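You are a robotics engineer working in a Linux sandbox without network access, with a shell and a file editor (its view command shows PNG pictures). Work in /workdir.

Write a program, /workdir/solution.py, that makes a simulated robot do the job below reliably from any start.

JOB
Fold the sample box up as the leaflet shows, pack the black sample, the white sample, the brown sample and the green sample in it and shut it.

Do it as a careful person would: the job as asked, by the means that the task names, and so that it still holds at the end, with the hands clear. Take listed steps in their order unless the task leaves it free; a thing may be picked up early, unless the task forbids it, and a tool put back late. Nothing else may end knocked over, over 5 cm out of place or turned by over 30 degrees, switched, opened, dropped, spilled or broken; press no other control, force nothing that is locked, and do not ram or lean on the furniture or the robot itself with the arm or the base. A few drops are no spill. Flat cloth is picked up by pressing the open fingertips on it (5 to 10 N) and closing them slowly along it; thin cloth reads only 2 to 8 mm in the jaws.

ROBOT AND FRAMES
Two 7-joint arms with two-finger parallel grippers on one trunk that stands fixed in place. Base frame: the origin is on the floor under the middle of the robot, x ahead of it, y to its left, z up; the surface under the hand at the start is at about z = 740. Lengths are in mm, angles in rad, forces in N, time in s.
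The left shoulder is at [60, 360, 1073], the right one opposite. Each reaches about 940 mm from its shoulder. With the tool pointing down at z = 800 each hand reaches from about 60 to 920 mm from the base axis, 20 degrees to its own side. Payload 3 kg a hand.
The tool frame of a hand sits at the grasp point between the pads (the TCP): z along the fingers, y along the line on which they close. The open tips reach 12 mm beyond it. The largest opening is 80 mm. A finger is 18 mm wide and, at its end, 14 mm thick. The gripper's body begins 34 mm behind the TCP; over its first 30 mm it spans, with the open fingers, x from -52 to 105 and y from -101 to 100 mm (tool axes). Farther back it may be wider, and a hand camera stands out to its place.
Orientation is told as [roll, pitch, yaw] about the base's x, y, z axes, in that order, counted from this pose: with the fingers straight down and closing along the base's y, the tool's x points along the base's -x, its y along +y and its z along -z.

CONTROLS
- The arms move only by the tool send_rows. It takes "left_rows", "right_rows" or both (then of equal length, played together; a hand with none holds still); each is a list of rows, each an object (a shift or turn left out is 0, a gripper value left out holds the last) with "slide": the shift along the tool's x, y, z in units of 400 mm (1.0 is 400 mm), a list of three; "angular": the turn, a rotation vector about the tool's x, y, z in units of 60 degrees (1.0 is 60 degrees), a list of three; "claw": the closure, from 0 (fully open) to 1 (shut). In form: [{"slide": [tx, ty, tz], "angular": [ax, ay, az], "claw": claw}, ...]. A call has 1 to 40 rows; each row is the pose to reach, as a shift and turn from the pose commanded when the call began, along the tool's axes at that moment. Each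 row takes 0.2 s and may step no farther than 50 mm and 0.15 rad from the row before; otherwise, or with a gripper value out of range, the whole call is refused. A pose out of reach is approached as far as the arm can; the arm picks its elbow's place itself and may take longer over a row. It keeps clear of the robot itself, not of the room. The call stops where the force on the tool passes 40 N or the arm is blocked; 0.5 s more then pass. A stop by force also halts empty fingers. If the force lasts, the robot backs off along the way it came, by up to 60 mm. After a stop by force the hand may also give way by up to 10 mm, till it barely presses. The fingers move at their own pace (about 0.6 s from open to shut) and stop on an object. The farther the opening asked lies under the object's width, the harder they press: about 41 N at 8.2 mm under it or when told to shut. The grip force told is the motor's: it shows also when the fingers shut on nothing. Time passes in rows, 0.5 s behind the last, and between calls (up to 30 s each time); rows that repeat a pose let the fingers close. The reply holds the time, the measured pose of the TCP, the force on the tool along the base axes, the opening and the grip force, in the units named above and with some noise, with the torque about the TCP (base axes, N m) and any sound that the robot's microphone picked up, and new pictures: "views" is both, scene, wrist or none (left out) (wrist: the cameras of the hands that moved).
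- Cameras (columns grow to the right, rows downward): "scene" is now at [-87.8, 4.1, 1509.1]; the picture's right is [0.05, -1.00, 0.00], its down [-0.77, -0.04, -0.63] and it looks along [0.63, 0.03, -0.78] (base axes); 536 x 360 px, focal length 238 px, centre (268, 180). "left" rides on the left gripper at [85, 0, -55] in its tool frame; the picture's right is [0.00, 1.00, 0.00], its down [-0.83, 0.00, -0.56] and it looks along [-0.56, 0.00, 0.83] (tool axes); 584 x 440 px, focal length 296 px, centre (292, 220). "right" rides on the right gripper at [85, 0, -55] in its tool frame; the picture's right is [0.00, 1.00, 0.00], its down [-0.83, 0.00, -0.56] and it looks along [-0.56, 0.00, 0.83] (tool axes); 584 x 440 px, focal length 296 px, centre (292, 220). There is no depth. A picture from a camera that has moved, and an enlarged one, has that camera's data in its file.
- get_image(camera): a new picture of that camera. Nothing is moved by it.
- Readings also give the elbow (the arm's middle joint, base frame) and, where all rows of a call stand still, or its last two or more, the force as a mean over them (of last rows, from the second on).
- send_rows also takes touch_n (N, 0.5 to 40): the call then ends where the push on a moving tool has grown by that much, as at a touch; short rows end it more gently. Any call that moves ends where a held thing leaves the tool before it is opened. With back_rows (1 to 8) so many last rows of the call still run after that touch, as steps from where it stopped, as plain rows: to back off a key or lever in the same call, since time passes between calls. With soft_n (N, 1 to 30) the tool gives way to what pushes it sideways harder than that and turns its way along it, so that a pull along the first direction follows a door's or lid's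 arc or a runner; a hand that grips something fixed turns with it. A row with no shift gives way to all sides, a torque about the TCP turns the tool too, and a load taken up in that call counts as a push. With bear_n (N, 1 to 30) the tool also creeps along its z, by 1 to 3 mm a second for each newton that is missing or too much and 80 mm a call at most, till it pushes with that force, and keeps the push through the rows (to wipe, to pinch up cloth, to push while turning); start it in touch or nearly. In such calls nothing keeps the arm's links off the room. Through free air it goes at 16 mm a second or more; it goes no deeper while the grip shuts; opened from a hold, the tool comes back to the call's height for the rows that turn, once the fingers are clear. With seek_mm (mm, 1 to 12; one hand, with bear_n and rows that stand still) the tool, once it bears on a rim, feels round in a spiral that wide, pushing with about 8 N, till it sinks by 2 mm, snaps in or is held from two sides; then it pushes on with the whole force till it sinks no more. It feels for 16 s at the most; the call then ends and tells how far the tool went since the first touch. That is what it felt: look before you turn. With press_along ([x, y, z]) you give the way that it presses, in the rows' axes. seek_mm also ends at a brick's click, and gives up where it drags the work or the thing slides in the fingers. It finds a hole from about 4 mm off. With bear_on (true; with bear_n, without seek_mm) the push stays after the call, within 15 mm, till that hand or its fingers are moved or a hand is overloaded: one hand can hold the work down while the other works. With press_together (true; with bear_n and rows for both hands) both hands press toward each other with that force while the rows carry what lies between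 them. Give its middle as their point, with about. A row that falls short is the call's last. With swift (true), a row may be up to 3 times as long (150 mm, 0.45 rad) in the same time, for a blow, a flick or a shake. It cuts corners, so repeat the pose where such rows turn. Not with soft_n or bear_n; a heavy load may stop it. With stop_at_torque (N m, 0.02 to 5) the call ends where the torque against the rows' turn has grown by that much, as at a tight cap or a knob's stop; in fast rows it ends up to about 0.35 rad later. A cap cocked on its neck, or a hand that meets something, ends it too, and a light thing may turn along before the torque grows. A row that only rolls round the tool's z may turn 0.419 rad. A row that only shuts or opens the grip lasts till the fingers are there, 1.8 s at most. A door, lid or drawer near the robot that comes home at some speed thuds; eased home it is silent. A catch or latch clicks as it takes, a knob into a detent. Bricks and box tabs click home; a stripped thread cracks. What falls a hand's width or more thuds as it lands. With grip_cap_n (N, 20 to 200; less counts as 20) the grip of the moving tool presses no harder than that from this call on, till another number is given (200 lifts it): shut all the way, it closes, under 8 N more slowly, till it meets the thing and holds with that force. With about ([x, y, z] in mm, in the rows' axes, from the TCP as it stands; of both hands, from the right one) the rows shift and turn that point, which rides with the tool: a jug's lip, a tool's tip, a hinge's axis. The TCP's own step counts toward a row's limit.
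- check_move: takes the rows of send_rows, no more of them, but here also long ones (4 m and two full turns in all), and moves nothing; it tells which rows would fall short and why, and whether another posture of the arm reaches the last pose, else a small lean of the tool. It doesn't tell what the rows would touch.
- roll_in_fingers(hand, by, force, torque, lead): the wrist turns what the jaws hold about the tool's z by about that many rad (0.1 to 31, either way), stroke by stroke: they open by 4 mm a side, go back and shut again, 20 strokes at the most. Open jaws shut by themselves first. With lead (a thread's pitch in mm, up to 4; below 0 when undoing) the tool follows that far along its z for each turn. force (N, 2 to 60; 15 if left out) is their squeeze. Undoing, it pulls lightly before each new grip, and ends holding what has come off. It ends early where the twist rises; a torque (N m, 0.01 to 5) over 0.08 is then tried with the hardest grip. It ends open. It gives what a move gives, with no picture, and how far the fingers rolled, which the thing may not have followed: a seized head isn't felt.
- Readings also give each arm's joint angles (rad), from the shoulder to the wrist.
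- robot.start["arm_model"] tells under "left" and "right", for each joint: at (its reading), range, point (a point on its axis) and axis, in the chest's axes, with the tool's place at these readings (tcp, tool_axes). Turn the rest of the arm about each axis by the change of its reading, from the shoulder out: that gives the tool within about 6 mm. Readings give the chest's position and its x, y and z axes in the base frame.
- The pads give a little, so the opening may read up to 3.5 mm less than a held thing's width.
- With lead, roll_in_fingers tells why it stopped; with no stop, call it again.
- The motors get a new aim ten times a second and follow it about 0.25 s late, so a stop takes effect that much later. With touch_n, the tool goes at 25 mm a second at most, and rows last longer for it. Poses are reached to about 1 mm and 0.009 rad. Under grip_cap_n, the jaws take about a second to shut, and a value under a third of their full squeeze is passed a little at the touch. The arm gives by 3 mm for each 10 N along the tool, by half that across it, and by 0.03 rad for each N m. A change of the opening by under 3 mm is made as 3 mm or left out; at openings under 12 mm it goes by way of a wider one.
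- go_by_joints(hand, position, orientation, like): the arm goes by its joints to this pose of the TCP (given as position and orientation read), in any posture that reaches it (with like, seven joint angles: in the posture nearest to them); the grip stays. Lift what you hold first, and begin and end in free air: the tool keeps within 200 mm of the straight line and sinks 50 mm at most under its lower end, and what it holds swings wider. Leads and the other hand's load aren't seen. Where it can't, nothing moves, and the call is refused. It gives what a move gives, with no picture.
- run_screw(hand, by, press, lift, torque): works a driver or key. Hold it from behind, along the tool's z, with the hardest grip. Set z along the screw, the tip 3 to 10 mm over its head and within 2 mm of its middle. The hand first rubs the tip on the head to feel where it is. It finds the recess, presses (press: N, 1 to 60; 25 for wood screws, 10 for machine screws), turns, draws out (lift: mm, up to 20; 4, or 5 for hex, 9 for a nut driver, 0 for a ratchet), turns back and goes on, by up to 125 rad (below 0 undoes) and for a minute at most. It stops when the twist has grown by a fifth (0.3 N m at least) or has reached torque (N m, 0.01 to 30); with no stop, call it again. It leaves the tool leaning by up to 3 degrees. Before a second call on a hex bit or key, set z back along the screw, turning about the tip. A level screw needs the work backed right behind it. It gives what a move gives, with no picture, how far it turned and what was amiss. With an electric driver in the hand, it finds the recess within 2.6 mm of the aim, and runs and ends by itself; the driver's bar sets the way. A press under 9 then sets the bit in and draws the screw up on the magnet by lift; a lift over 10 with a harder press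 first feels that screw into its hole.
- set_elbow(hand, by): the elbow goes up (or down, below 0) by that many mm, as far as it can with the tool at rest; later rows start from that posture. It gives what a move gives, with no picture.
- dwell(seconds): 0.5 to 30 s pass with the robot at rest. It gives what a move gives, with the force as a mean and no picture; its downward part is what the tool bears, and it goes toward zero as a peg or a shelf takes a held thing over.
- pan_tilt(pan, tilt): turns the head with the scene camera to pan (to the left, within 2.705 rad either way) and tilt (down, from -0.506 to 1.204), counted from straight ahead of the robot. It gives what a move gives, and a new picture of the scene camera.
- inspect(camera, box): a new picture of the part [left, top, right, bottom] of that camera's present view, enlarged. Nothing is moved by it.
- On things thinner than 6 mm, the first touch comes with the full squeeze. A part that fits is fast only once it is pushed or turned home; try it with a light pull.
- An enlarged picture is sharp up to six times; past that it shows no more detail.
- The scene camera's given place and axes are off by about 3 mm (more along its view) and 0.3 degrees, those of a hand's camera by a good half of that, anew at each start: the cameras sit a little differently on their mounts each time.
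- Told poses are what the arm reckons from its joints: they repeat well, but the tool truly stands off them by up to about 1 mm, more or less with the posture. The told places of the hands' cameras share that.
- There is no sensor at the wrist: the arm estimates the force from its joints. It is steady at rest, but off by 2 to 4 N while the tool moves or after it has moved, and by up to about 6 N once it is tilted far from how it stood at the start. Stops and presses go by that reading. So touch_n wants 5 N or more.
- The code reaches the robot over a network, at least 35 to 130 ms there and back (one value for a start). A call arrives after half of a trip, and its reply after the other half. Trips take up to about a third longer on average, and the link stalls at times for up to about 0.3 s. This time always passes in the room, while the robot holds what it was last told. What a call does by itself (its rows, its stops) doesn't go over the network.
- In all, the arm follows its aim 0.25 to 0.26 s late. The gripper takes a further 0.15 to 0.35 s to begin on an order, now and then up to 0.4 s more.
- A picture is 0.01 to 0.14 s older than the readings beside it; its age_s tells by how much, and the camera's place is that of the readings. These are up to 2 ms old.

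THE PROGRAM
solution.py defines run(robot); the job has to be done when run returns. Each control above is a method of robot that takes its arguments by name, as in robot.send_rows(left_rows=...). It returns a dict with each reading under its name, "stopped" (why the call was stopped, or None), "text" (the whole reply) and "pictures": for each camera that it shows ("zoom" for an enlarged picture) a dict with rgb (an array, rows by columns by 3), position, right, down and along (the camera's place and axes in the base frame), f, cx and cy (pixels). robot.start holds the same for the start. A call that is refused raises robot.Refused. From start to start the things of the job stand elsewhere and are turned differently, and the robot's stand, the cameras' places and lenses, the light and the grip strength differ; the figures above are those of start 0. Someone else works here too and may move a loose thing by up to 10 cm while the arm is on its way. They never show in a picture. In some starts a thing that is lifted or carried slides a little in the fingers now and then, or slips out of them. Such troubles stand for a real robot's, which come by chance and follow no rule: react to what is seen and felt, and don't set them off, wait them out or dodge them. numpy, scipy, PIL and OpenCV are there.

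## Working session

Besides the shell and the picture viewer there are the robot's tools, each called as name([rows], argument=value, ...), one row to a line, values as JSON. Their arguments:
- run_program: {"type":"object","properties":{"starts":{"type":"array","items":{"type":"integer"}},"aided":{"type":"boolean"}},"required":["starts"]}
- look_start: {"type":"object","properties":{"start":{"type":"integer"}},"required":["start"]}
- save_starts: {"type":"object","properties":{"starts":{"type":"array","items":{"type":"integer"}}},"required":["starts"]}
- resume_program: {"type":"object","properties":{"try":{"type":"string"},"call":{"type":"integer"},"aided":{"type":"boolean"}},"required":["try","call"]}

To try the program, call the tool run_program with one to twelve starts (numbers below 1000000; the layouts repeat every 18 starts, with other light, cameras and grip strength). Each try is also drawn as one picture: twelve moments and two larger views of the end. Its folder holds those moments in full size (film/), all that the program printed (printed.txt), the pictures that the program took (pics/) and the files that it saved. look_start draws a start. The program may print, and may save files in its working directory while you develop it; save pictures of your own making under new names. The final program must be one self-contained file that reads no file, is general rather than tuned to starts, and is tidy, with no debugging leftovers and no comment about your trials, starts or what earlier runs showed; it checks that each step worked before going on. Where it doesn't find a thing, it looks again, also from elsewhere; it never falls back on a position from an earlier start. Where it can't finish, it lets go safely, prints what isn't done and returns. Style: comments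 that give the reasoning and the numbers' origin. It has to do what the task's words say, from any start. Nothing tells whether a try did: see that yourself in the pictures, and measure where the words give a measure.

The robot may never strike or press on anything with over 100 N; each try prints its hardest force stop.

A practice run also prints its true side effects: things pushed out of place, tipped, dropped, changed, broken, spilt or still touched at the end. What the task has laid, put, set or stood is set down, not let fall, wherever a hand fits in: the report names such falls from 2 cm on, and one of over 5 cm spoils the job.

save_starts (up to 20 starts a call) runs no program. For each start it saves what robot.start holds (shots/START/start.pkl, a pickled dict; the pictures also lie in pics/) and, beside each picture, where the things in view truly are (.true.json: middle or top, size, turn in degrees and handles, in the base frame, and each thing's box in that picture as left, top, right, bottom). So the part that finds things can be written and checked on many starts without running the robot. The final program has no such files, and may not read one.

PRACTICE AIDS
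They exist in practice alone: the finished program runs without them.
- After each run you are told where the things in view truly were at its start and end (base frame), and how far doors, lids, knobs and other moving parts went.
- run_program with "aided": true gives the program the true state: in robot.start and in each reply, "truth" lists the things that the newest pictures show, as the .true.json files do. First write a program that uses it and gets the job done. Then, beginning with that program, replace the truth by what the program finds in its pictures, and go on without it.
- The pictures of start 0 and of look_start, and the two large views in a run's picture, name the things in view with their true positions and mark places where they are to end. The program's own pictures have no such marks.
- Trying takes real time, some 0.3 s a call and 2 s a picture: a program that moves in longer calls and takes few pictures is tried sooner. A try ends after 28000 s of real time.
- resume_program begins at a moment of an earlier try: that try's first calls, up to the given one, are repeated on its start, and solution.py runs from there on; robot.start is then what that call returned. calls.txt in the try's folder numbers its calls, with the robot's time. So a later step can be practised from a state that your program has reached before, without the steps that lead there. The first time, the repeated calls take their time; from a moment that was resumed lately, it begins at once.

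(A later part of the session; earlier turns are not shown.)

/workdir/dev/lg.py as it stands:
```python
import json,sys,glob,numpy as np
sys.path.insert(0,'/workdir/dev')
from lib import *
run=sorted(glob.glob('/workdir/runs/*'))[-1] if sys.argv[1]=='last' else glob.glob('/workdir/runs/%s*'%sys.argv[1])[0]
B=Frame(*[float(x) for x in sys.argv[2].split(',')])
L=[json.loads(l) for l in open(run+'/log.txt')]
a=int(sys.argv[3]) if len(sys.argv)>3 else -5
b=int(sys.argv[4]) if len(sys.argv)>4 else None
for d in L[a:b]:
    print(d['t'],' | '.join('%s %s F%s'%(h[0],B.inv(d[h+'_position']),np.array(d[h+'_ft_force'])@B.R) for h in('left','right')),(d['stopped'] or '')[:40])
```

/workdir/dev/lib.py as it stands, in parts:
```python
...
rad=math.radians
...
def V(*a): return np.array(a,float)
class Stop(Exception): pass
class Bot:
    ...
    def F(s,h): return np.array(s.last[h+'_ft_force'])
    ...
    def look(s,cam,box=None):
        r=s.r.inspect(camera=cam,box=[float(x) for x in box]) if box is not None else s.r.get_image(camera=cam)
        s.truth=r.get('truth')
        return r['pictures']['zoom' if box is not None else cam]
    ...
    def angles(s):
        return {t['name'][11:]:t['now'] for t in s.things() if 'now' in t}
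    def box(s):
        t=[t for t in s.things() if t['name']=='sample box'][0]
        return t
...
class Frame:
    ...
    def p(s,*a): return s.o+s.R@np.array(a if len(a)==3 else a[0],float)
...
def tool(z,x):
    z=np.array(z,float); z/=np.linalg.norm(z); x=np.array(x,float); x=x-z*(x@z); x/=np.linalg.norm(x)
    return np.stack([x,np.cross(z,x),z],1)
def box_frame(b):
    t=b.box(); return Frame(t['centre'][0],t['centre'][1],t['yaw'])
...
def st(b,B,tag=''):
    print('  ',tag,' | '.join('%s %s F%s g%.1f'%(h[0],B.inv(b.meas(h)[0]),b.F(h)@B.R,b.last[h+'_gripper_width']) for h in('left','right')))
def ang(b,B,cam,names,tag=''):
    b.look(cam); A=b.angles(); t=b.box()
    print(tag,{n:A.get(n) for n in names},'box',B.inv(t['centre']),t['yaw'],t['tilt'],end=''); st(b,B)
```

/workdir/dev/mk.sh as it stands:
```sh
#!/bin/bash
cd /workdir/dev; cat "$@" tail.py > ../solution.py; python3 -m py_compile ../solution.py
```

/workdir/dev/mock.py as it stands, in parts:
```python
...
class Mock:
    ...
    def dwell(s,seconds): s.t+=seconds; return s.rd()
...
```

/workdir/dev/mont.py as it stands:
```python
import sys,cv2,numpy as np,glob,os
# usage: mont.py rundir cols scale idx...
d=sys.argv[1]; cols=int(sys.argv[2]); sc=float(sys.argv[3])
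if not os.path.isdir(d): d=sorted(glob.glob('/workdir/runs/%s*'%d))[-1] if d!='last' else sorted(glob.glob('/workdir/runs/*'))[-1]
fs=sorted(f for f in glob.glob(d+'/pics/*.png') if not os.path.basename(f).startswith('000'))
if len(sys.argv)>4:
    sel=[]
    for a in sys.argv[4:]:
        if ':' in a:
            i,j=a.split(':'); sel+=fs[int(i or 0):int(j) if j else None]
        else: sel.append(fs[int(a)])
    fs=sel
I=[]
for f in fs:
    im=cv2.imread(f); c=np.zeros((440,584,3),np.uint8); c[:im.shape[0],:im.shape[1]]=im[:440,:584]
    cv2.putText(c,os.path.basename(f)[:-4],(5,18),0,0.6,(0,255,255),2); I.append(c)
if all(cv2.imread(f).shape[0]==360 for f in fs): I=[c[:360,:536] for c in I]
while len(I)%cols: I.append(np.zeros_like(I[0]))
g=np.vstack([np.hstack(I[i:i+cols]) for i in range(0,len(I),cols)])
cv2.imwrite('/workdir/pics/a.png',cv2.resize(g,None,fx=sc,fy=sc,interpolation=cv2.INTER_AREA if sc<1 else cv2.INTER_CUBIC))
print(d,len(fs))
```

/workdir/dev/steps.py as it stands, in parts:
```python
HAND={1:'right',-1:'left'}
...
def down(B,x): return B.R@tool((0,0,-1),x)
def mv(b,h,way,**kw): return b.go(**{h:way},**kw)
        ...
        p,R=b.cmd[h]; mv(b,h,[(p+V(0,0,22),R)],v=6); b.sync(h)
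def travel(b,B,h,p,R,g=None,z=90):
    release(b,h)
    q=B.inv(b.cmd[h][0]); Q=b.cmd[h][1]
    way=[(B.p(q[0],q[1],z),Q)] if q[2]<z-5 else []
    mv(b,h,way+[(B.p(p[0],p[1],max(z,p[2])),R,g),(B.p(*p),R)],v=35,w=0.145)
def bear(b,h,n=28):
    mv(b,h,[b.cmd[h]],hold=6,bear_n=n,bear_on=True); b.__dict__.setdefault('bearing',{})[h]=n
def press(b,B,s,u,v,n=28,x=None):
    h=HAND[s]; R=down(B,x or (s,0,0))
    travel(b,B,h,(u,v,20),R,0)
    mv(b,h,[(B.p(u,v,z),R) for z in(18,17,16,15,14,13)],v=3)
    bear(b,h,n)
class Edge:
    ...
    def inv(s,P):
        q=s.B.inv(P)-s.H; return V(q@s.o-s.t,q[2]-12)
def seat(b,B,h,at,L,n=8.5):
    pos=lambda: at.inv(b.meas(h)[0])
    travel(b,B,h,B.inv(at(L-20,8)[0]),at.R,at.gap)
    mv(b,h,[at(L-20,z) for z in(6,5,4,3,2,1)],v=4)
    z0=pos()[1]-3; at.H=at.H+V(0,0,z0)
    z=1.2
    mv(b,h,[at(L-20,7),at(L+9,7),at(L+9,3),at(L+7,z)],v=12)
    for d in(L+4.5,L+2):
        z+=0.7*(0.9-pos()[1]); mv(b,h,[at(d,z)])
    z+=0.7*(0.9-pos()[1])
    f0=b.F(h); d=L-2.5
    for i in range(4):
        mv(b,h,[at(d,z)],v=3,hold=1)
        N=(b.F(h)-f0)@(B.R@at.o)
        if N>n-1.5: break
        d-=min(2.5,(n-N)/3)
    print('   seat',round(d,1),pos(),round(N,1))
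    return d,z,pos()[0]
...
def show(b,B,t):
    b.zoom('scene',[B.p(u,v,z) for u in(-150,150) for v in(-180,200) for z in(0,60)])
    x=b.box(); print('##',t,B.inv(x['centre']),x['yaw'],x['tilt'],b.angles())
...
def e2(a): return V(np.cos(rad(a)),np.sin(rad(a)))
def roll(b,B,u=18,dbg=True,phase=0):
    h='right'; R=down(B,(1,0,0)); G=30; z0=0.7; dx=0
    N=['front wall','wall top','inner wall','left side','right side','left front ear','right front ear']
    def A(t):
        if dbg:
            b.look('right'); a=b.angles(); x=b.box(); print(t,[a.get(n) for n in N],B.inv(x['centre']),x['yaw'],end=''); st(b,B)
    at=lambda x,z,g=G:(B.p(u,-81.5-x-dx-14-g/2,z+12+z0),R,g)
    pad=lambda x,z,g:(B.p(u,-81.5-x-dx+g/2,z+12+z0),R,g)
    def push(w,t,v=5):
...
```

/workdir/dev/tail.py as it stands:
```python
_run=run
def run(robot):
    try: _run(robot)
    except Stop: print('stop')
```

resume_program(try="032_start16", call=31, aided=true)

```text
start 16: the program ran to its end; ended at 206 s after 71 calls; force stops 0; side effects: sample box is still touched; sample box inner is still touched; picture: runs/035_start16/film.png
truly, at the start (base frame, mm): sample box middle [426.0, 20.0, 741.0], turned -92.0 degrees; sample middle [435.0, -222.0, 762.0], turned -98.0 degrees; sample box inside top [428.0, 20.0, 743.0], turned -92.0 degrees; sample middle [512.0, -236.0, 762.0], turned -105.0 degrees; sample middle [589.0, -250.0, 762.0], turned -103.0 degrees; sample middle [665.0, -265.0, 762.0], turned -96.0 degrees; sample board middle [550.0, -243.0, 746.0], turned -101.0 degrees; sample box left lid wing middle [634.0, 127.0, 741.0], turned to 0.0 degrees (shut 90.0, open 0.0); sample box lid middle [627.0, 14.0, 741.0], turned to 0.0 degrees (shut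 90.0, open 0.0); sample box lid flap middle [721.0, 11.0, 741.0], turned to 0.0 degrees (shut 90.0, open 0.0); sample box left back ear middle [532.0, 140.0, 741.0], turned to 0.0 degrees (shut 90.0, open 0.0); sample box right side middle [422.0, -103.0, 741.0], turned to 0.0 degrees (shut 90.0, open 0.0); sample box back wall middle [529.0, 17.0, 741.0], turned to -0.0 degrees (shut 90.0, open 0.0); sample box right front ear middle [317.0, -99.0, 741.0], turned to -0.0 degrees (shut 90.0, open 0.0); box leaflet middle [741.0, 409.0, 873.0], turned -82.0 degrees; sample box right back ear middle [525.0, -106.0, 741.0], turned to 0.0 degrees (shut 90.0, open 0.0)
truly, at the end (base frame, mm): sample box middle [430.0, 19.0, 741.0], turned -92.0 degrees; sample middle [435.0, -222.0, 762.0], turned -98.0 degrees; sample box inside top [432.0, 19.0, 743.0], turned -92.0 degrees; sample middle [589.0, -250.0, 762.0], turned -103.0 degrees; sample middle [665.0, -265.0, 762.0], turned -96.0 degrees; sample box wall top middle [354.0, 22.0, 786.0], turned to 61.8 degrees (shut 90.0, open 0.0); sample box inner wall middle [378.0, 21.0, 791.0], turned to 16.3 degrees (shut 90.0, open 0.0); sample box front wall middle [350.0, 22.0, 763.0], turned to 92.8 degrees (shut 90.0, open 0.0); sample box left back ear middle [520.0, 98.0, 766.0], turned to 67.8 degrees (shut 90.0, open 0.0); sample box left side middle [434.0, 124.0, 763.0], turned to 82.0 degrees (shut 90.0, open 0.0); sample box right front ear middle [359.0, -58.0, 766.0], turned to 109.9 degrees (shut 90.0, open 0.0); sample box back wall middle [533.0, 16.0, 741.0], turned to 0.0 degrees (shut 90.0, open 0.0); sample box left front ear middle [364.0, 101.0, 766.0], turned to 109.9 degrees (shut 90.0, open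 0.0); sample box right side middle [427.0, -85.0, 763.0], turned to 82.0 degrees (shut 90.0, open 0.0); sample box right back ear middle [513.0, -65.0, 766.0], turned to 71.6 degrees (shut 90.0, open 0.0); sample box lid middle [631.0, 12.0, 742.0], turned to -0.0 degrees (shut 90.0, open 0.0)
truly, parts that move: sample box left lid wing turns from 90 (shut) to 0 (open) degrees: 0 at the start, 0 to 0 on the way, 0 at the end; sample box lid turns from 90 (shut) to 0 (open) degrees: 0 at the start, 0 to 0 on the way, -0 at the end; sample box lid flap turns from 90 (shut) to 0 (open) degrees: 0 at the start, 0 to 0 on the way, -0 at the end; sample box left back ear turns from 90 (shut) to 0 (open) degrees: 0 at the start, -0.6 to 133 on the way, 67.8 at the end; sample box right side turns from 90 (shut) to 0 (open) degrees: 0 at the start, 0 to 85.7 on the way, 82 at the end; sample box back wall turns from 90 (shut) to 0 (open) degrees: -0 at the start, -0 to -0 on the way, 0 at the end; sample box right front ear turns from 90 (shut) to 0 (open) degrees: -0 at the start, -0.5 to 132.7 on the way, 109.9 at the end; sample box right back ear turns from 90 (shut) to 0 (open) degrees: 0 at the start, -0.6 to 139.6 on the way, 71.6 at the end
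68.5 19.8 15.6] F[ 4.5 -1.9 27.5] g0.0
105 {'left side': 87.6, 'left back ear': 105.0} box [-1.   0.5  1. ] -92.0 0    l [-66.5  85.7  38.4] F[1.3 1.1 1. ] g0.0 | r [68.5 19.8 15.6] F[ 4.7 -1.9 27.2] g0.0
120 {'left side': 86.9, 'left back ear': 117.0} box [-1.   0.5  1. ] -92.0 0    l [-68.1  79.6  38.2] F[0.2 0.9 1.8] g0.0 | r [68.4 19.8 15.6] F[ 4.  -1.7 27.3] g0.0
138 {'left side': 84.2, 'left back ear': 132.8} box [-1.   0.5  1. ] -92.0 0    l [-72.8  72.1  38.1] F[-0.2 -0.   1.5] g0.0 | r [68.3 19.9 15.6] F[ 4.3 -1.6 27.1] g0.0
## ears [-0.1  1.5  2. ] -92.0 0 {'left side': 84.0, 'right front ear': 67.5, 'left back ear': 67.8, 'left front ear': 67.3, 'right side': 84.1, 'wall top': -0.0, 'inner wall': -0.0, 'front wall': 0.0, 'left lid wing': 0.0, 'back wall': 0.0, 'right back ear': 71.7}
   seat 87.7 [89.9  1. ] 6.5
A36 [25.1, 10.4, 9.0, 82.0, 82.1, 67.8, 67.9] [1. 1. 1.] -92.0    l [-53.5  41.4  14.6] F[-2.6 -1.1 27.7] g0.0 | r [  18.  -183.1   65.1] F[ 0.1 -2.7  0.4] g29.2
rest [8.6, 1.3, 1.3, 82.0, 82.1, 67.3, 67.4] [0.9 2.  1. ] -92.0    l [-53.4  41.6  14.6] F[-2.3 -0.8 28. ] g0.0 | r [  17.1 -207.6   21.2] F[0.4 0.7 0.1] g30.0
30,55 [39.5, 33.6, 14.3, 76.9, 77.0, 71.0, 71.1] [0.9 2.  1. ] -92.0    l [-53.1  41.9  14.6] F[-1.4  0.3 27.1] g0.0 | r [  17.3 -147.1   74.2] F[ 1.1 -4.4  3.8] g29.2
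70,55 [80.4, 33.5, 9.7, 74.7, 74.7, 86.5, 86.5] [0.9 2.  1. ] -92.0    l [-53.1  41.9  14.6] F[-0.8  0.8 27.2] g0.0 | r [  17.  -100.1   85. ] F[ 1.6 -1.   2.8] g30.0
85,55 [94.1, 34.6, 10.3, 75.6, 75.6, 106.2, 106.2] [0.9 2.  1. ] -92.0    l [-53.1  41.9  14.6] F[-0.7  0.8 27.2] g0.0 | r [ 17.3 -83.3  80. ] F[-0.9 -3.5  3.7] g29.6
86,75 [94.1, 54.8, 13.5, 78.5, 78.4, 112.0, 112.1] [0.9 2.  1. ] -92.0    l [-53.   41.7  14.5] F[-0.6  0.8 27.4] g0.0 | r [ 17.2 -76.1  68.8] F[ 0.1 -3.1  7.7] g29.6
86,85 [94.0, 56.9, 18.8, 80.0, 80.0, 114.0, 114.0] [0.9 2.  1. ] -92.0    l [-53.   41.7  14.5] F[-0.3  1.4 26.3] g0.0 | r [ 16.8 -74.4  64.7] F[ 3.3 -8.3 13.7] g28.9
42 [93.7, 59.3, 19.9, 81.1, 81.1, 114.8, 114.9] [0.9 2.  1. ] -92.0    l [-53.   41.7  14.5] F[-1.2  1.2 29. ] g0.0 | r [ 16.8 -74.3  63.2] F[  4.1 -11.9  20.9] g28.1
STOPPED stopped in row 2 (right hand): the force on the tool changed by as much as was asked; the commanded pose now lies on the row's line, as far along as the tool got
36 [92.8, 61.8, 16.2, 82.0, 82.0, 109.9, 109.9] [0.9 2.  1. ] -92.0    l [-53.   41.8  14.5] F[-1.9  0.4 30.7] g0.0 | r [ 16.8 -74.3  65. ] F[ 1.5 -7.   6. ] g29.2
stop
```

```bash
cd /workdir && ls -la pics | head -30; python3 dev/mont.py last 2 1 -6 -5 -4 -1
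```

```text
total 6696
drwxr-xr-x 2 agent agent    4096 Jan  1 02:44 .
drwxr-xr-x 8 agent agent    4096 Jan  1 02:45 ..
-rw-r--r-- 1 agent agent 1347710 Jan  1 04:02 a.png
-rw-r--r-- 1 agent agent 1889398 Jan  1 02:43 ov0.png
-rw-r--r-- 1 agent agent 1735817 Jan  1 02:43 ov1.png
-rw-r--r-- 1 agent agent 1864015 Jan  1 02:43 ov2.png
/workdir/runs/035_start16 4
```

View /workdir/pics/a.png

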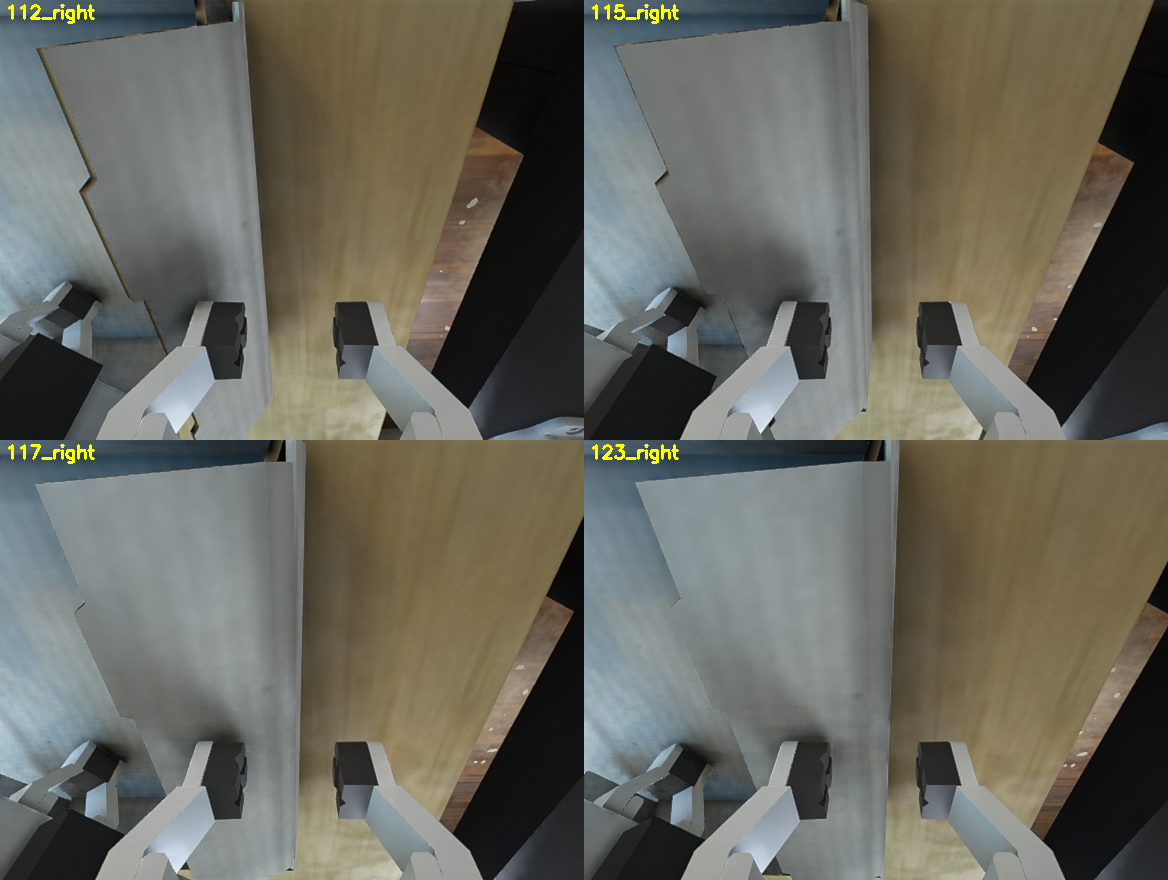

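```bash
cd /workdir && grep -n inspect runs/035_start16/calls.txt; cd dev && cat > e9.py <<'E'
def run(robot):
    b=Bot(robot); B=Frame(428,20,-92)
    press(b,B,-1,-70,10); h='right'; R=down(B,(1,0,0)); N=['right side','right front ear']
    travel(b,B,h,(125,-30,45),R,0,z=70)
    for u in(112,110,108):
        mv(b,h,[(B.p(u,-30,45),R)],v=5); ang(b,B,h,N,'in')
        mv(b,h,[(B.p(122,-30,45),R)],v=5); ang(b,B,h,N,' free')
    travel(b,B,h,(80,-30,45),R,0,z=70)
    for u in(100,104):
        mv(b,h,[(B.p(u,-30,45),R)],v=5); ang(b,B,h,N,'out')
        mv(b,h,[(B.p(85,-30,45),R)],v=5); ang(b,B,h,N,' free')
    travel(b,B,h,(125,-30,45),R,0,z=70)
    mv(b,h,[(B.p(110,-30,45),R),(B.p(125,-30,45),R)],v=5)
    s=1;e=-1
    def at(f):
        t=rad(f); d=V(-np.sin(t),np.cos(t)); n=V(np.cos(t),np.sin(t))
        r=np.interp(f,(70,110),(42,28)); k=np.interp(f,(70,110),(9,-9))
        c=V(102.5,78)+d*r+n*1.5+V(k,14)
        return (B.p(s*c[0],e*c[1],38),R)
    travel(b,B,h,B.inv(at(45)[0]),R,0,z=70)
    for pk,t in((92,0),(140,4),(152,0),(152,10)):
        mv(b,h,[at(f) for f in np.linspace(60,pk,8)],v=15,touch_n=12); ang(b,B,h,N,'ear %d'%pk)
        if t: robot.dwell(seconds=t)
        mv(b,h,[at(f) for f in np.linspace(pk,55,6)],v=15); ang(b,B,h,N,' free')
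    travel(b,B,h,(60,-170,70),down(B,(0,-1,0)),60); b.look('right')
E
./mk.sh lib.py steps.py e9.py
```

```text
73:73 169.3 s inspect
```

resume_program(try="035_start16", call=73, aided=true)

```text
start 16: the program ran to its end; ended at 193 s after 26 calls; force stops 1, the hardest at 173 N; side effects: sample box is still touched; picture: runs/036_start16/film.png
truly, at the start (base frame, mm): sample box middle [426.0, 20.0, 741.0], turned -92.0 degrees; sample middle [435.0, -222.0, 762.0], turned -98.0 degrees; sample box inside top [428.0, 20.0, 743.0], turned -92.0 degrees; sample middle [512.0, -236.0, 762.0], turned -105.0 degrees; sample middle [589.0, -250.0, 762.0], turned -103.0 degrees; sample middle [665.0, -265.0, 762.0], turned -96.0 degrees; sample board middle [550.0, -243.0, 746.0], turned -101.0 degrees; sample box left lid wing middle [634.0, 127.0, 741.0], turned to 0.0 degrees (shut 90.0, open 0.0); sample box lid middle [627.0, 14.0, 741.0], turned to 0.0 degrees (shut 90.0, open 0.0); sample box lid flap middle [721.0, 11.0, 741.0], turned to 0.0 degrees (shut 90.0, open 0.0); sample box left back ear middle [532.0, 140.0, 741.0], turned to 0.0 degrees (shut 90.0, open 0.0); sample box right side middle [422.0, -103.0, 741.0], turned to 0.0 degrees (shut 90.0, open 0.0); sample box back wall middle [529.0, 17.0, 741.0], turned to -0.0 degrees (shut 90.0, open 0.0); sample box right front ear middle [317.0, -99.0, 741.0], turned to -0.0 degrees (shut 90.0, open 0.0); box leaflet middle [741.0, 409.0, 873.0], turned -82.0 degrees; sample box right back ear middle [525.0, -106.0, 741.0], turned to 0.0 degrees (shut 90.0, open 0.0)
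truly, at the end (base frame, mm): sample box middle [429.0, 22.0, 741.0], turned -92.0 degrees; sample middle [435.0, -222.0, 762.0], turned -98.0 degrees; sample box inside top [430.0, 22.0, 743.0], turned -92.0 degrees; sample middle [589.0, -250.0, 762.0], turned -103.0 degrees; sample middle [665.0, -265.0, 762.0], turned -96.0 degrees; sample box left side middle [433.0, 125.0, 763.0], turned to 84.0 degrees (shut 90.0, open 0.0); sample box right side middle [425.0, -88.0, 762.0], turned to 67.4 degrees (shut 90.0, open 0.0); sample box right front ear middle [337.0, -62.0, 771.0], turned to 67.3 degrees (shut 90.0, open 0.0); sample box left back ear middle [519.0, 100.0, 765.0], turned to 67.8 degrees (shut 90.0, open 0.0); sample box left front ear middle [343.0, 104.0, 765.0], turned to 67.2 degrees (shut 90.0, open 0.0); sample box back wall middle [532.0, 18.0, 742.0], turned to 0.0 degrees (shut 90.0, open 0.0); sample box right back ear middle [511.0, -70.0, 770.0], turned to 71.6 degrees (shut 90.0, open 0.0); sample box front wall middle [326.0, 26.0, 742.0], turned to 0.1 degrees (shut 90.0, open 0.0); sample box wall top middle [301.0, 26.0, 742.0], turned to 0.0 degrees (shut 90.0, open 0.0); sample box inner wall middle [276.0, 27.0, 742.0], turned to -0.0 degrees (shut 90.0, open 0.0); sample box left lid wing middle [637.0, 127.0, 742.0], turned to 0.0 degrees (shut 90.0, open 0.0)
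truly, parts that move: sample box left lid wing turns from 90 (shut) to 0 (open) degrees: 0 at the start, 0 to 0 on the way, 0 at the end; sample box lid turns from 90 (shut) to 0 (open) degrees: 0 at the start, 0 to 0 on the way, -0 at the end; sample box lid flap turns from 90 (shut) to 0 (open) degrees: 0 at the start, 0 to 0 on the way, -0 at the end; sample box left back ear turns from 90 (shut) to 0 (open) degrees: 0 at the start, -0.6 to 133 on the way, 67.8 at the end; sample box right side turns from 90 (shut) to 0 (open) degrees: 0 at the start, 0 to 92.3 on the way, 67.4 at the end; sample box back wall turns from 90 (shut) to 0 (open) degrees: -0 at the start, -0 to -0 on the way, 0 at the end; sample box right front ear turns from 90 (shut) to 0 (open) degrees: -0 at the start, -0.5 to 132.7 on the way, 67.3 at the end; sample box right back ear turns from 90 (shut) to 0 (open) degrees: 0 at the start, -0.6 to 139.6 on the way, 71.6 at the end
in {'right side': 88.6, 'right front ear': 67.5} box [0. 0. 1.] -92.0 0    l [-69.4   9.8  14.7] F[-3.6 -4.  27.2] g0.0 | r [111.5 -30.6  45.9] F[ 1.6  1.3 -1. ] g0.0
 free {'right side': 84.1, 'right front ear': 67.5} box [0. 0. 1.] -92.0 0    l [-69.3   9.9  14.7] F[-4.4 -4.2 28.1] g0.0 | r [121.7 -31.2  45.3] F[-0.4  1.4  1. ] g0.0
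in {'right side': 90.7, 'right front ear': 67.5} box [0. 0. 1.] -92.0 0    l [-69.3   9.9  14.7] F[-3.8 -4.1 28.1] g0.0 | r [110.2 -30.8  45.2] F[ 1.9 -1.3  1.6] g0.0
 free {'right side': 84.1, 'right front ear': 67.5} box [0. 0. 1.] -92.0 0    l [-69.2   9.9  14.7] F[-3.5 -3.8 27.7] g0.0 | r [122.6 -30.7  45.8] F[ 0.2 -0.2 -1.2] g0.0
in {'right side': 92.3, 'right front ear': 67.4} box [0. 0. 1.] -92.0 0    l [-69.2  10.   14.7] F[-3.4 -3.6 27.3] g0.0 | r [109.1 -30.7  45.5] F[3.3 1.8 1.1] g0.0
 free {'right side': 84.1, 'right front ear': 67.4} box [0. 0. 1.] -92.0 0    l [-69.2  10.   14.7] F[-3.9 -4.1 28.9] g0.0 | r [122.2 -30.9  45.6] F[-0.5  3.3  0.7] g0.0
out {'right side': 72.0, 'right front ear': 67.4} box [0. 0. 1.] -92.0 0    l [-69.1  10.1  14.7] F[-3.4 -3.1 27.3] g0.0 | r [ 99.8 -30.6  45.7] F[-0.9  0.6  0. ] g0.0
 free {'right side': 72.0, 'right front ear': 67.4} box [0. 0. 1.] -92.0 0    l [-69.   10.1  14.7] F[-2.8 -3.  27.1] g0.0 | r [ 84.7 -31.2  45.2] F[0.7 1.2 0.8] g0.0
out {'right side': 66.5, 'right front ear': 67.4} box [0. 0. 1.] -92.0 0    l [-69.   10.2  14.7] F[-3.  -2.9 27.2] g0.0 | r [103.7 -30.3  46.3] F[-0.4  1.8 -1.2] g0.0
 free {'right side': 67.8, 'right front ear': 67.4} box [0. 0. 1.] -92.0 0    l [-69.   10.2  14.7] F[-2.4 -2.5 26.6] g0.0 | r [ 84.7 -30.5  45.7] F[ 1.3  1.2 -0.7] g0.0
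STOPPED stopped in row 4 (right hand): the force on the tool passed its limit at 173 N (the readings are from after the stop); the commanded pose is now the measured one
stop
```

```bash
cd /workdir/dev && python3 - <<'E'
s=open('steps.py').read()
s=s.replace("""    mv(b,h,way+[(B.p(p[0],p[1],max(z,p[2])),R,g),(B.p(*p),R)],v=35,w=0.145)
""","""    mv(b,h,way+[(B.p(p[0],p[1],max(z,p[2])),R,g),(B.p(p[0],p[1],max(p[2],low)),R)],v=35,w=0.145)
    if p[2]<low:
        mv(b,h,[(B.p(*p),R)],v=5,touch_n=12)
        if b.last['stopped']: raise Stop()
""").replace("def travel(b,B,h,p,R,g=None,z=90):","def travel(b,B,h,p,R,g=None,z=90,low=72):")
s=s.replace("travel(b,B,h,B.inv(at(L-20,8)[0]),at.R,at.gap)","travel(b,B,h,B.inv(at(L-20,8)[0]),at.R,at.gap,low=35)")
s=s.replace("travel(b,B,h,(u,v,20),R,0)","travel(b,B,h,(u,v,20),R,0,low=35)")
open('steps.py','w').write(s)
E
cat > e9.py <<'E'
def earat(B,s,e):
    R=down(B,(s,0,0))
    def at(f):
        t=rad(f); d=V(-np.sin(t),np.cos(t)); n=V(np.cos(t),np.sin(t))
        r=np.interp(f,(70,110),(42,28)); k=np.interp(f,(70,110),(9,-9))
        c=V(102.5,78)+d*r+n*1.5+V(k,14)
        return (B.p(s*c[0],e*c[1],38),R)
    return at
def run(robot):
    b=Bot(robot); B=Frame(428,20,-92)
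    for s,seq in((1,((146,0),(156,0),(156,8))),(-1,((156,8),))):
        press(b,B,-s,-s*70,10); h=HAND[s]; N=[h+' side',h+' front ear']
        at=earat(B,s,-1)
        travel(b,B,h,B.inv(at(45)[0]),at(0)[1],0,z=72)
        for pk,t in seq:
            mv(b,h,[at(f) for f in np.linspace(60,pk,8)],v=15,touch_n=12); ang(b,B,h,N,'ear %d'%pk)
            if t: robot.dwell(seconds=t)
            mv(b,h,[at(f) for f in np.linspace(pk,55,6)],v=15); ang(b,B,h,N,' free')
    travel(b,B,'right',(200,-130,100),down(B,(1,0,0)))
    t=rad(17.5); R=B.R@tool((0,-np.sin(t),-np.cos(t)),(0,1,0))
    tip=lambda v,z:(B.p(0,v,z)-R@V(9,0,12),R)
    travel(b,B,'left',B.inv(tip(68,80)[0]),down(B,(-1,0,0)),0)
    mv(b,'left',[(tip(68,80)[0],down(B,(-1,1,0))),tip(68,80),tip(68,25)],w=0.145,v=15)
    show(b,B,'above')
    for z in(14,10,7,5,3.5,2):
        mv(b,'left',[tip(68,z)],v=2,touch_n=15); show(b,B,z); st(b,B)
        if b.last['stopped']: break
E
./mk.sh lib.py steps.py e9.py
```

```text
(no output)
```

resume_program(try="035_start16", call=73, aided=true)

```text
start 16: the program ran to its end; ended at 248 s after 55 calls; force stops 0; side effects: sample box right back ear is still touched; sample box left back ear is still touched; picture: runs/037_start16/film.png
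truly, at the start (base frame, mm): sample box middle [426.0, 20.0, 741.0], turned -92.0 degrees; sample middle [435.0, -222.0, 762.0], turned -98.0 degrees; sample box inside top [428.0, 20.0, 743.0], turned -92.0 degrees; sample middle [512.0, -236.0, 762.0], turned -105.0 degrees; sample middle [589.0, -250.0, 762.0], turned -103.0 degrees; sample middle [665.0, -265.0, 762.0], turned -96.0 degrees; sample board middle [550.0, -243.0, 746.0], turned -101.0 degrees; sample box left lid wing middle [634.0, 127.0, 741.0], turned to 0.0 degrees (shut 90.0, open 0.0); sample box lid middle [627.0, 14.0, 741.0], turned to 0.0 degrees (shut 90.0, open 0.0); sample box lid flap middle [721.0, 11.0, 741.0], turned to 0.0 degrees (shut 90.0, open 0.0); sample box left back ear middle [532.0, 140.0, 741.0], turned to 0.0 degrees (shut 90.0, open 0.0); sample box right side middle [422.0, -103.0, 741.0], turned to 0.0 degrees (shut 90.0, open 0.0); sample box back wall middle [529.0, 17.0, 741.0], turned to -0.0 degrees (shut 90.0, open 0.0); sample box right front ear middle [317.0, -99.0, 741.0], turned to -0.0 degrees (shut 90.0, open 0.0); box leaflet middle [741.0, 409.0, 873.0], turned -82.0 degrees; sample box right back ear middle [525.0, -106.0, 741.0], turned to 0.0 degrees (shut 90.0, open 0.0)
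truly, at the end (base frame, mm): sample box middle [428.0, 19.0, 741.0], turned -92.0 degrees; sample middle [435.0, -222.0, 762.0], turned -98.0 degrees; sample box inside top [430.0, 19.0, 743.0], turned -92.0 degrees; sample middle [589.0, -250.0, 762.0], turned -103.0 degrees; sample middle [665.0, -265.0, 762.0], turned -96.0 degrees; sample box back wall middle [532.0, 16.0, 741.0], turned to 0.0 degrees (shut 90.0, open 0.0); sample box left back ear middle [519.0, 100.0, 767.0], turned to 66.3 degrees (shut 90.0, open 0.0); sample box right back ear middle [513.0, -69.0, 768.0], turned to 69.4 degrees (shut 90.0, open 0.0); sample box left side middle [432.0, 125.0, 763.0], turned to 78.1 degrees (shut 90.0, open 0.0); sample box right side middle [425.0, -88.0, 762.0], turned to 73.8 degrees (shut 90.0, open 0.0); sample box lid middle [630.0, 13.0, 741.0], turned to -0.0 degrees (shut 90.0, open 0.0); sample box right front ear middle [345.0, -60.0, 770.0], turned to 84.9 degrees (shut 90.0, open 0.0); sample box left front ear middle [352.0, 101.0, 768.0], turned to 87.6 degrees (shut 90.0, open 0.0); sample box front wall middle [325.0, 22.0, 742.0], turned to 0.0 degrees (shut 90.0, open 0.0); sample box right lid wing middle [629.0, -100.0, 742.0], turned to 0.0 degrees (shut 90.0, open 0.0); sample box left lid wing middle [636.0, 126.0, 742.0], turned to 0.0 degrees (shut 90.0, open 0.0)
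truly, parts that move: sample box left lid wing turns from 90 (shut) to 0 (open) degrees: 0 at the start, 0 to 0 on the way, 0 at the end; sample box lid turns from 90 (shut) to 0 (open) degrees: 0 at the start, 0 to 0 on the way, -0 at the end; sample box lid flap turns from 90 (shut) to 0 (open) degrees: 0 at the start, 0 to 0 on the way, 0 at the end; sample box left back ear turns from 90 (shut) to 0 (open) degrees: 0 at the start, 0 to 67.8 on the way, 66.3 at the end; sample box right side turns from 90 (shut) to 0 (open) degrees: 0 at the start, 0 to 84.1 on the way, 73.8 at the end; sample box back wall turns from 90 (shut) to 0 (open) degrees: -0 at the start, -0 to -0 on the way, 0 at the end; sample box right front ear turns from 90 (shut) to 0 (open) degrees: -0 at the start, -0 to 147.1 on the way, 84.9 at the end; sample box right back ear turns from 90 (shut) to 0 (open) degrees: 0 at the start, 0 to 71.7 on the way, 69.4 at the end
 28.5] g0.0
## above [1. 0. 2.] -92.0 0 {'back wall': -0.0, 'left back ear': 67.8, 'right back ear': 71.1, 'left side': 77.3, 'right side': 73.7, 'right front ear': 84.9, 'left front ear': 87.6, 'front wall': 0.0, 'left lid wing': 0.0, 'right lid wing': 0.0, 'wall top': -0.0, 'inner wall': -0.0}
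## 14 [1. 0. 2.] -92.0 0 {'back wall': -0.0, 'left back ear': 67.8, 'right back ear': 71.1, 'left side': 77.3, 'right side': 73.7, 'lid': 0.0, 'right front ear': 84.9, 'left front ear': 87.6, 'front wall': 0.0, 'right lid wing': 0.0, 'left lid wing': 0.0, 'wall top': -0.0}
    l [ 0.5 63.6 28.8] F[-0.5  1.8  0.9] g0.0 | r [ 199.8 -129.5   99.8] F[-1.1  0.6 -0.8] g0.0
## 10 [1. 0. 2.] -92.0 0 {'back wall': -0.0, 'left back ear': 67.8, 'right back ear': 71.1, 'left side': 77.3, 'right side': 73.7, 'lid': 0.0, 'right front ear': 84.9, 'left front ear': 87.6, 'front wall': 0.0, 'left lid wing': 0.0, 'right lid wing': 0.0, 'wall top': -0.0}
    l [ 0.3 63.4 24.5] F[0.8 1.2 0.9] g0.0 | r [ 199.8 -129.5   99.8] F[-1.   0.5 -0.9] g0.0
## 7 [1. 0. 2.] -92.0 0 {'back wall': -0.0, 'left back ear': 67.8, 'right back ear': 71.1, 'left side': 77.3, 'right side': 73.7, 'lid': 0.0, 'right front ear': 84.9, 'left front ear': 87.6, 'front wall': 0.0, 'left lid wing': 0.0, 'right lid wing': 0.0, 'wall top': -0.0}
    l [ 0.2 63.8 21.8] F[0.7 0.5 0.3] g0.0 | r [ 199.7 -129.5   99.8] F[-1.2  0.7 -0.8] g0.0
## 5 [1. 0. 2.] -92.0 0 {'back wall': -0.0, 'left back ear': 67.8, 'right back ear': 71.1, 'left side': 77.3, 'right side': 73.7, 'lid': 0.0, 'right front ear': 84.9, 'left front ear': 87.6, 'front wall': 0.0, 'left lid wing': 0.0, 'right lid wing': 0.0, 'wall top': -0.0}
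    l [ 0.2 63.2 19.4] F[1.2 0.4 0.6] g0.0 | r [ 199.8 -129.5   99.8] F[-0.9  0.6 -0.9] g0.0
## 3.5 [1. 0. 1.] -92.0 0 {'back wall': 0.0, 'left back ear': 67.5, 'right back ear': 70.7, 'left side': 77.5, 'right side': 73.7, 'lid': -0.0, 'right front ear': 84.9, 'left front ear': 87.6, 'front wall': 0.0, 'left lid wing': 0.0, 'right lid wing': 0.0, 'wall top': -0.0}
    l [-0.  63.7 19. ] F[1.1 0.4 2.8] g0.0 | r [ 199.7 -129.6   99.8] F[-1.2  0.9 -0.7] g0.0
## 2 [1. 0. 1.] -92.0 0 {'back wall': 0.0, 'left back ear': 66.3, 'right back ear': 69.4, 'left side': 78.1, 'right side': 73.8, 'lid': -0.0, 'right front ear': 84.9, 'left front ear': 87.6, 'front wall': 0.0, 'right lid wing': 0.0, 'left lid wing': 0.0, 'wall top': -0.0}
    l [ 0.4 64.6 18.6] F[0.6 1.1 5.5] g0.0 | r [ 199.7 -129.6   99.8] F[-1.1  0.8 -0.6] g0.0
```

```bash
cd /workdir && head -8 runs/037_start16/printed.txt | cut -c1-150; python3 dev/mont.py last 2 1.1 -1 -7; cp pics/a.png pics/b.png
```

```text
ear 146 {'right side': 79.9, 'right front ear': 140.2} box [0. 0. 1.] -92.0 0    l [-69.5  10.5  14.6] F[-4.6 -2.7 27.5] g0.0 | r [ 76.8 -71.2  39. ] 
 free {'right side': 79.9, 'right front ear': 73.0} box [0. 0. 1.] -92.0 0    l [-69.5  10.5  14.6] F[-4.9 -2.4 27.2] g0.0 | r [  78.3 -117.7   38.5] 
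ear 156 {'right side': 74.8, 'right front ear': 147.1} box [0. 0. 1.] -92.0 0    l [-69.4  10.6  14.6] F[-4.9 -2.6 28. ] g0.0 | r [ 81.  -68.   38.5] 
 free {'right side': 74.8, 'right front ear': 78.0} box [0. 0. 1.] -92.0 0    l [-69.3  10.5  14.6] F[-4.7 -2.5 27.9] g0.0 | r [  77.8 -118.4   38.6] 
ear 156 {'right side': 70.0, 'right front ear': 144.8} box [0. 0. 1.] -92.0 0    l [-69.2  10.6  14.6] F[-4.5 -2.3 27.5] g0.0 | r [ 81.1 -67.7  38.7] 
 free {'right side': 70.2, 'right front ear': 84.9} box [0. 0. 1.] -92.0 0    l [-68.9  10.7  14.6] F[-3.  -1.  26.2] g0.0 | r [  78.3 -118.    38.5] 
ear 156 {'left side': 77.7, 'left front ear': 148.8} box [-0.  1.  1.] -92.0 0    l [-81.3 -66.6  38.8] F[ 1.8 -1.7  0.6] g0.0 | r [68.   9.3 15.7] F[
 free {'left side': 77.3, 'left front ear': 87.6} box [-0.  1.  1.] -92.0 0    l [ -78.8 -117.    38.5] F[0.5 0.4 1.8] g0.0 | r [67.8  9.6 15.8] F[ 1.
/workdir/runs/037_start16 2
```

View /workdir/pics/a.png

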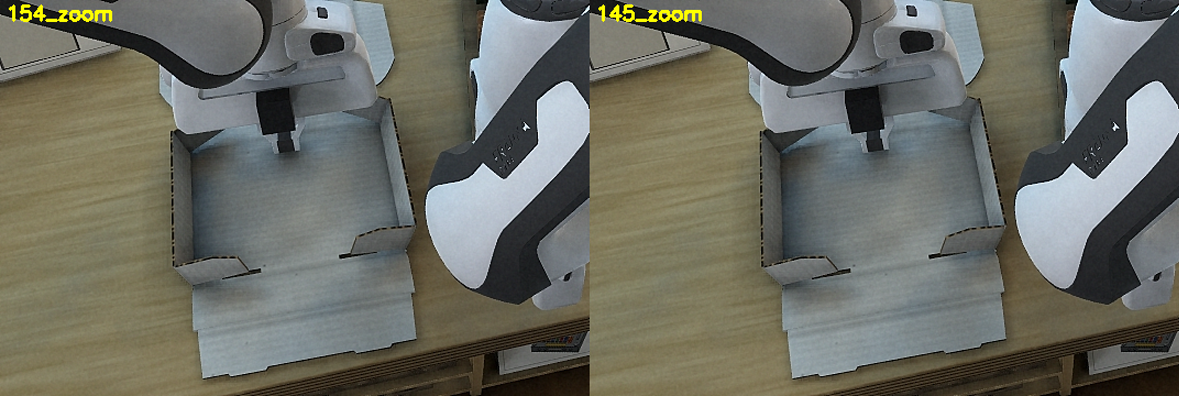

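```bash
cd /workdir && sed -n 100,112p runs/037_start16/calls.txt; cd dev && python3 - <<'E'
s=open('steps.py').read()
s=s[:s.index('def roll(')]+'''def upright(b,B,s,ut=108.5):
    h=HAND[s]; R=down(B,(s,0,0))
    travel(b,B,h,(s*135,-30,45),R,0,z=72,low=45)
    mv(b,h,[(B.p(s*120,-30,45),R),(B.p(s*ut,-30,45),R),(B.p(s*ut,-30,45),R),(B.p(s*122,-30,45),R)],v=5)
def roll(b,B,u=18,dbg=True,phase=0):
    h='right'; R=down(B,(1,0,0)); G=50; z0=0.7; dx=0
    N=['front wall','wall top','inner wall','left side','right side','left front ear','right front ear']
    def A(t):
        if dbg:
            b.look('right'); a=b.angles(); x=b.box(); print(t,[a.get(n) for n in N],B.inv(x['centre']),x['yaw'],b.F(h)@B.R)
    at=lambda x,z,g=G:(B.p(u,-81.5-x-dx-14-g/2,z+12+z0),R,g)
    pad=lambda x,z,g:(B.p(u,-81.5-x-dx+g/2,z+12+z0),R,g)
    def push(w,t,v=5):
        mv(b,h,w,v=v,touch_n=14); A(t)
        if b.last['stopped']: raise Stop()
    if phase<1:
        E=Edge(B,(u,-81.5),(0,-1),(1,0,0),G)
        d,z,e=seat(b,B,h,E,90.8,7); z0=E.H[2]; dx=e-90.8
        arc=lambda a,r:at(r*np.cos(rad(a)),z-0.7+r*np.sin(rad(a)))
        push([arc(a,d-dx) for a in range(3,37,3)],'A36')
        mv(b,h,[arc(a,87.6) for a in(28,20,14)]+[at(98,15),at(98,8)],v=8); A('rest')
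        mv(b,h,[at(98,3),at(93,2)],v=4)
        face=lambda a,r:at(r*np.cos(rad(a)),max(2,1.5+r*np.sin(rad(a))-9))
        push([face(a,88) for a in range(6,61,6)],'60')
        push([face(a,88) for a in range(66,91,6)],'90')
    if phase<2:
        top=lambda be,r:at(-r*np.sin(rad(be))+1.5*np.cos(rad(be)),44.5+r*np.cos(rad(be))+1.5*np.sin(rad(be)))
        push([top(15,37),top(30,39)],'b30')
        push([top(45,41),top(60,44)],'b60')
        push([top(75,49),at(-55,46)],'b90')
    low=lambda ga:(-7-34*np.cos(rad(ga))-1.5*np.sin(rad(ga)),44.5-34*np.sin(rad(ga))+1.5*np.cos(rad(ga)))
    for ga in(15,30,45,60):
        x,z=low(ga); push([at(x-14,z)],'c%d'%ga)
    mv(b,h,[pad(2.5,14,28)],v=4,hold=1); A(28)
    for g in(20,14,10,6):
        mv(b,h,[pad(2,11,g)],v=6,hold=1); A(g)
    mv(b,h,[pad(8.5,13,24)],hold=1); mv(b,h,[pad(8.5,60,24)],v=20); A('out')
'''
open('steps.py','w').write(s)
E
cat > e9.py <<'E'
def run(robot):
    b=Bot(robot); B=Frame(428,19.5,-92); b.bearing={'right':28}
    upright(b,B,-1); press(b,B,-1,-55,40,x=(-np.sin(rad(35)),np.cos(rad(35)),0)); upright(b,B,1)
    travel(b,B,'right',(200,-130,100),down(B,(1,0,0)))
    show(b,B,'up'); B=box_frame(b)
    roll(b,B)
E
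./mk.sh lib.py steps.py e9.py
```

```text
100 219.6 s send_rows
101 219.6 s get_image
102 228.2 s dwell
103 230.2 s send_rows
104 230.3 s get_image
105 231.7 s send_rows
106 234.1 s send_rows
107 236.5 s send_rows
108 240.3 s send_rows
109 240.4 s get_image
110 240.5 s inspect
111 242.3 s send_rows
112 242.3 s get_image
```

resume_program(try="037_start16", call=104, aided=true)

```text
start 16: the program ran to its end; ended at 237 s after 3 calls; force stops 1, the hardest at 40 N; side effects: sample box is still touched; picture: runs/038_start16/film.png
truly, at the start (base frame, mm): sample box middle [426.0, 20.0, 741.0], turned -92.0 degrees; sample middle [435.0, -222.0, 762.0], turned -98.0 degrees; sample box inside top [428.0, 20.0, 743.0], turned -92.0 degrees; sample middle [512.0, -236.0, 762.0], turned -105.0 degrees; sample middle [589.0, -250.0, 762.0], turned -103.0 degrees; sample middle [665.0, -265.0, 762.0], turned -96.0 degrees; sample board middle [550.0, -243.0, 746.0], turned -101.0 degrees; sample box left lid wing middle [634.0, 127.0, 741.0], turned to 0.0 degrees (shut 90.0, open 0.0); sample box lid middle [627.0, 14.0, 741.0], turned to 0.0 degrees (shut 90.0, open 0.0); sample box lid flap middle [721.0, 11.0, 741.0], turned to 0.0 degrees (shut 90.0, open 0.0); sample box left back ear middle [532.0, 140.0, 741.0], turned to 0.0 degrees (shut 90.0, open 0.0); sample box right side middle [422.0, -103.0, 741.0], turned to 0.0 degrees (shut 90.0, open 0.0); sample box back wall middle [529.0, 17.0, 741.0], turned to -0.0 degrees (shut 90.0, open 0.0); sample box right front ear middle [317.0, -99.0, 741.0], turned to -0.0 degrees (shut 90.0, open 0.0); box leaflet middle [741.0, 409.0, 873.0], turned -82.0 degrees; sample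 box right back ear middle [525.0, -106.0, 741.0], turned to 0.0 degrees (shut 90.0, open 0.0)
truly, at the end (base frame, mm): sample box middle [430.0, 20.0, 741.0], turned -92.0 degrees; sample middle [435.0, -222.0, 762.0], turned -98.0 degrees; sample box inside top [432.0, 20.0, 743.0], turned -92.0 degrees; sample middle [512.0, -236.0, 762.0], turned -105.0 degrees; sample box right side middle [427.0, -87.0, 762.0], turned to 74.7 degrees (shut 90.0, open 0.0); sample box right back ear middle [514.0, -68.0, 768.0], turned to 70.5 degrees (shut 90.0, open 0.0); sample box left side middle [433.0, 123.0, 763.0], turned to 84.4 degrees (shut 90.0, open 0.0); sample box right front ear middle [347.0, -59.0, 769.0], turned to 84.9 degrees (shut 90.0, open 0.0); sample box back wall middle [533.0, 17.0, 742.0], turned to 0.0 degrees (shut 90.0, open 0.0); sample box front wall middle [327.0, 23.0, 742.0], turned to 0.0 degrees (shut 90.0, open 0.0); sample box left front ear middle [353.0, 99.0, 766.0], turned to 87.6 degrees (shut 90.0, open 0.0); sample box wall top middle [302.0, 24.0, 742.0], turned to -0.0 degrees (shut 90.0, open 0.0); sample box inner wall middle [278.0, 24.0, 742.0], turned to -0.0 degrees (shut 90.0, open 0.0); sample box lid middle [631.0, 14.0, 742.0], turned to -0.0 degrees (shut 90.0, open 0.0); sample board middle [550.0, -243.0, 746.0], turned -101.0 degrees; box leaflet middle [741.0, 409.0, 873.0], turned -82.0 degrees
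truly, parts that move: sample box left lid wing turns from 90 (shut) to 0 (open) degrees: 0 at the start, 0 to 0 on the way, 0 at the end; sample box lid turns from 90 (shut) to 0 (open) degrees: 0 at the start, 0 to 0 on the way, -0 at the end; sample box lid flap turns from 90 (shut) to 0 (open) degrees: 0 at the start, 0 to 0 on the way, 0 at the end; sample box left back ear turns from 90 (shut) to 0 (open) degrees: 0 at the start, 0 to 67.8 on the way, 67.8 at the end; sample box right side turns from 90 (shut) to 0 (open) degrees: 0 at the start, 0 to 84.1 on the way, 74.7 at the end; sample box back wall turns from 90 (shut) to 0 (open) degrees: -0 at the start, -0 to -0 on the way, 0 at the end; sample box right front ear turns from 90 (shut) to 0 (open) degrees: -0 at the start, -0 to 147.1 on the way, 84.9 at the end; sample box right back ear turns from 90 (shut) to 0 (open) degrees: 0 at the start, 0 to 71.7 on the way, 70.5 at the end
STOPPED stopped in row 11 (right hand): the force on the tool passed its limit at 40 N (the readings are from after the stop); the commanded pose is now the measured one
stop
```

```bash
cd /workdir && python3 dev/lg.py last 428,19.5,-92 -5; tail -4 runs/038_start16/calls.txt; ls runs/038_start16/film | tail -2; python3 -c "
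import cv2,glob
f=sorted(glob.glob('/workdir/runs/038_start16/film/*'))[-1]
im=cv2.imread(f); print(im.shape); cv2.imwrite('/workdir/pics/a.png',im)"
```

```text
231.9 l [-135.4  -29.4   43.9] F[-0.   0.2  2. ] | r [67.2  9.6 15.8] F[ 1.1 -4.4 28.3] 
234.5 l [-121.6  -29.8   44.6] F[-1.5 -1.6  0.2] | r [67.2  9.7 15.8] F[ 1.9 -4.4 28.8] 
237.2 l [-55.4  42.6  84. ] F[-0.8 -0.1  0.7] | r [67.7 10.7 16.6] F[ 0.5 -0.6  0.3] stopped in row 11 (right hand): the forc
104 230.3 s get_image
105 231.9 s send_rows
106 234.5 s send_rows
107 237.2 s send_rows
10_228s.png
11_237s.png
(400, 640, 3)
```

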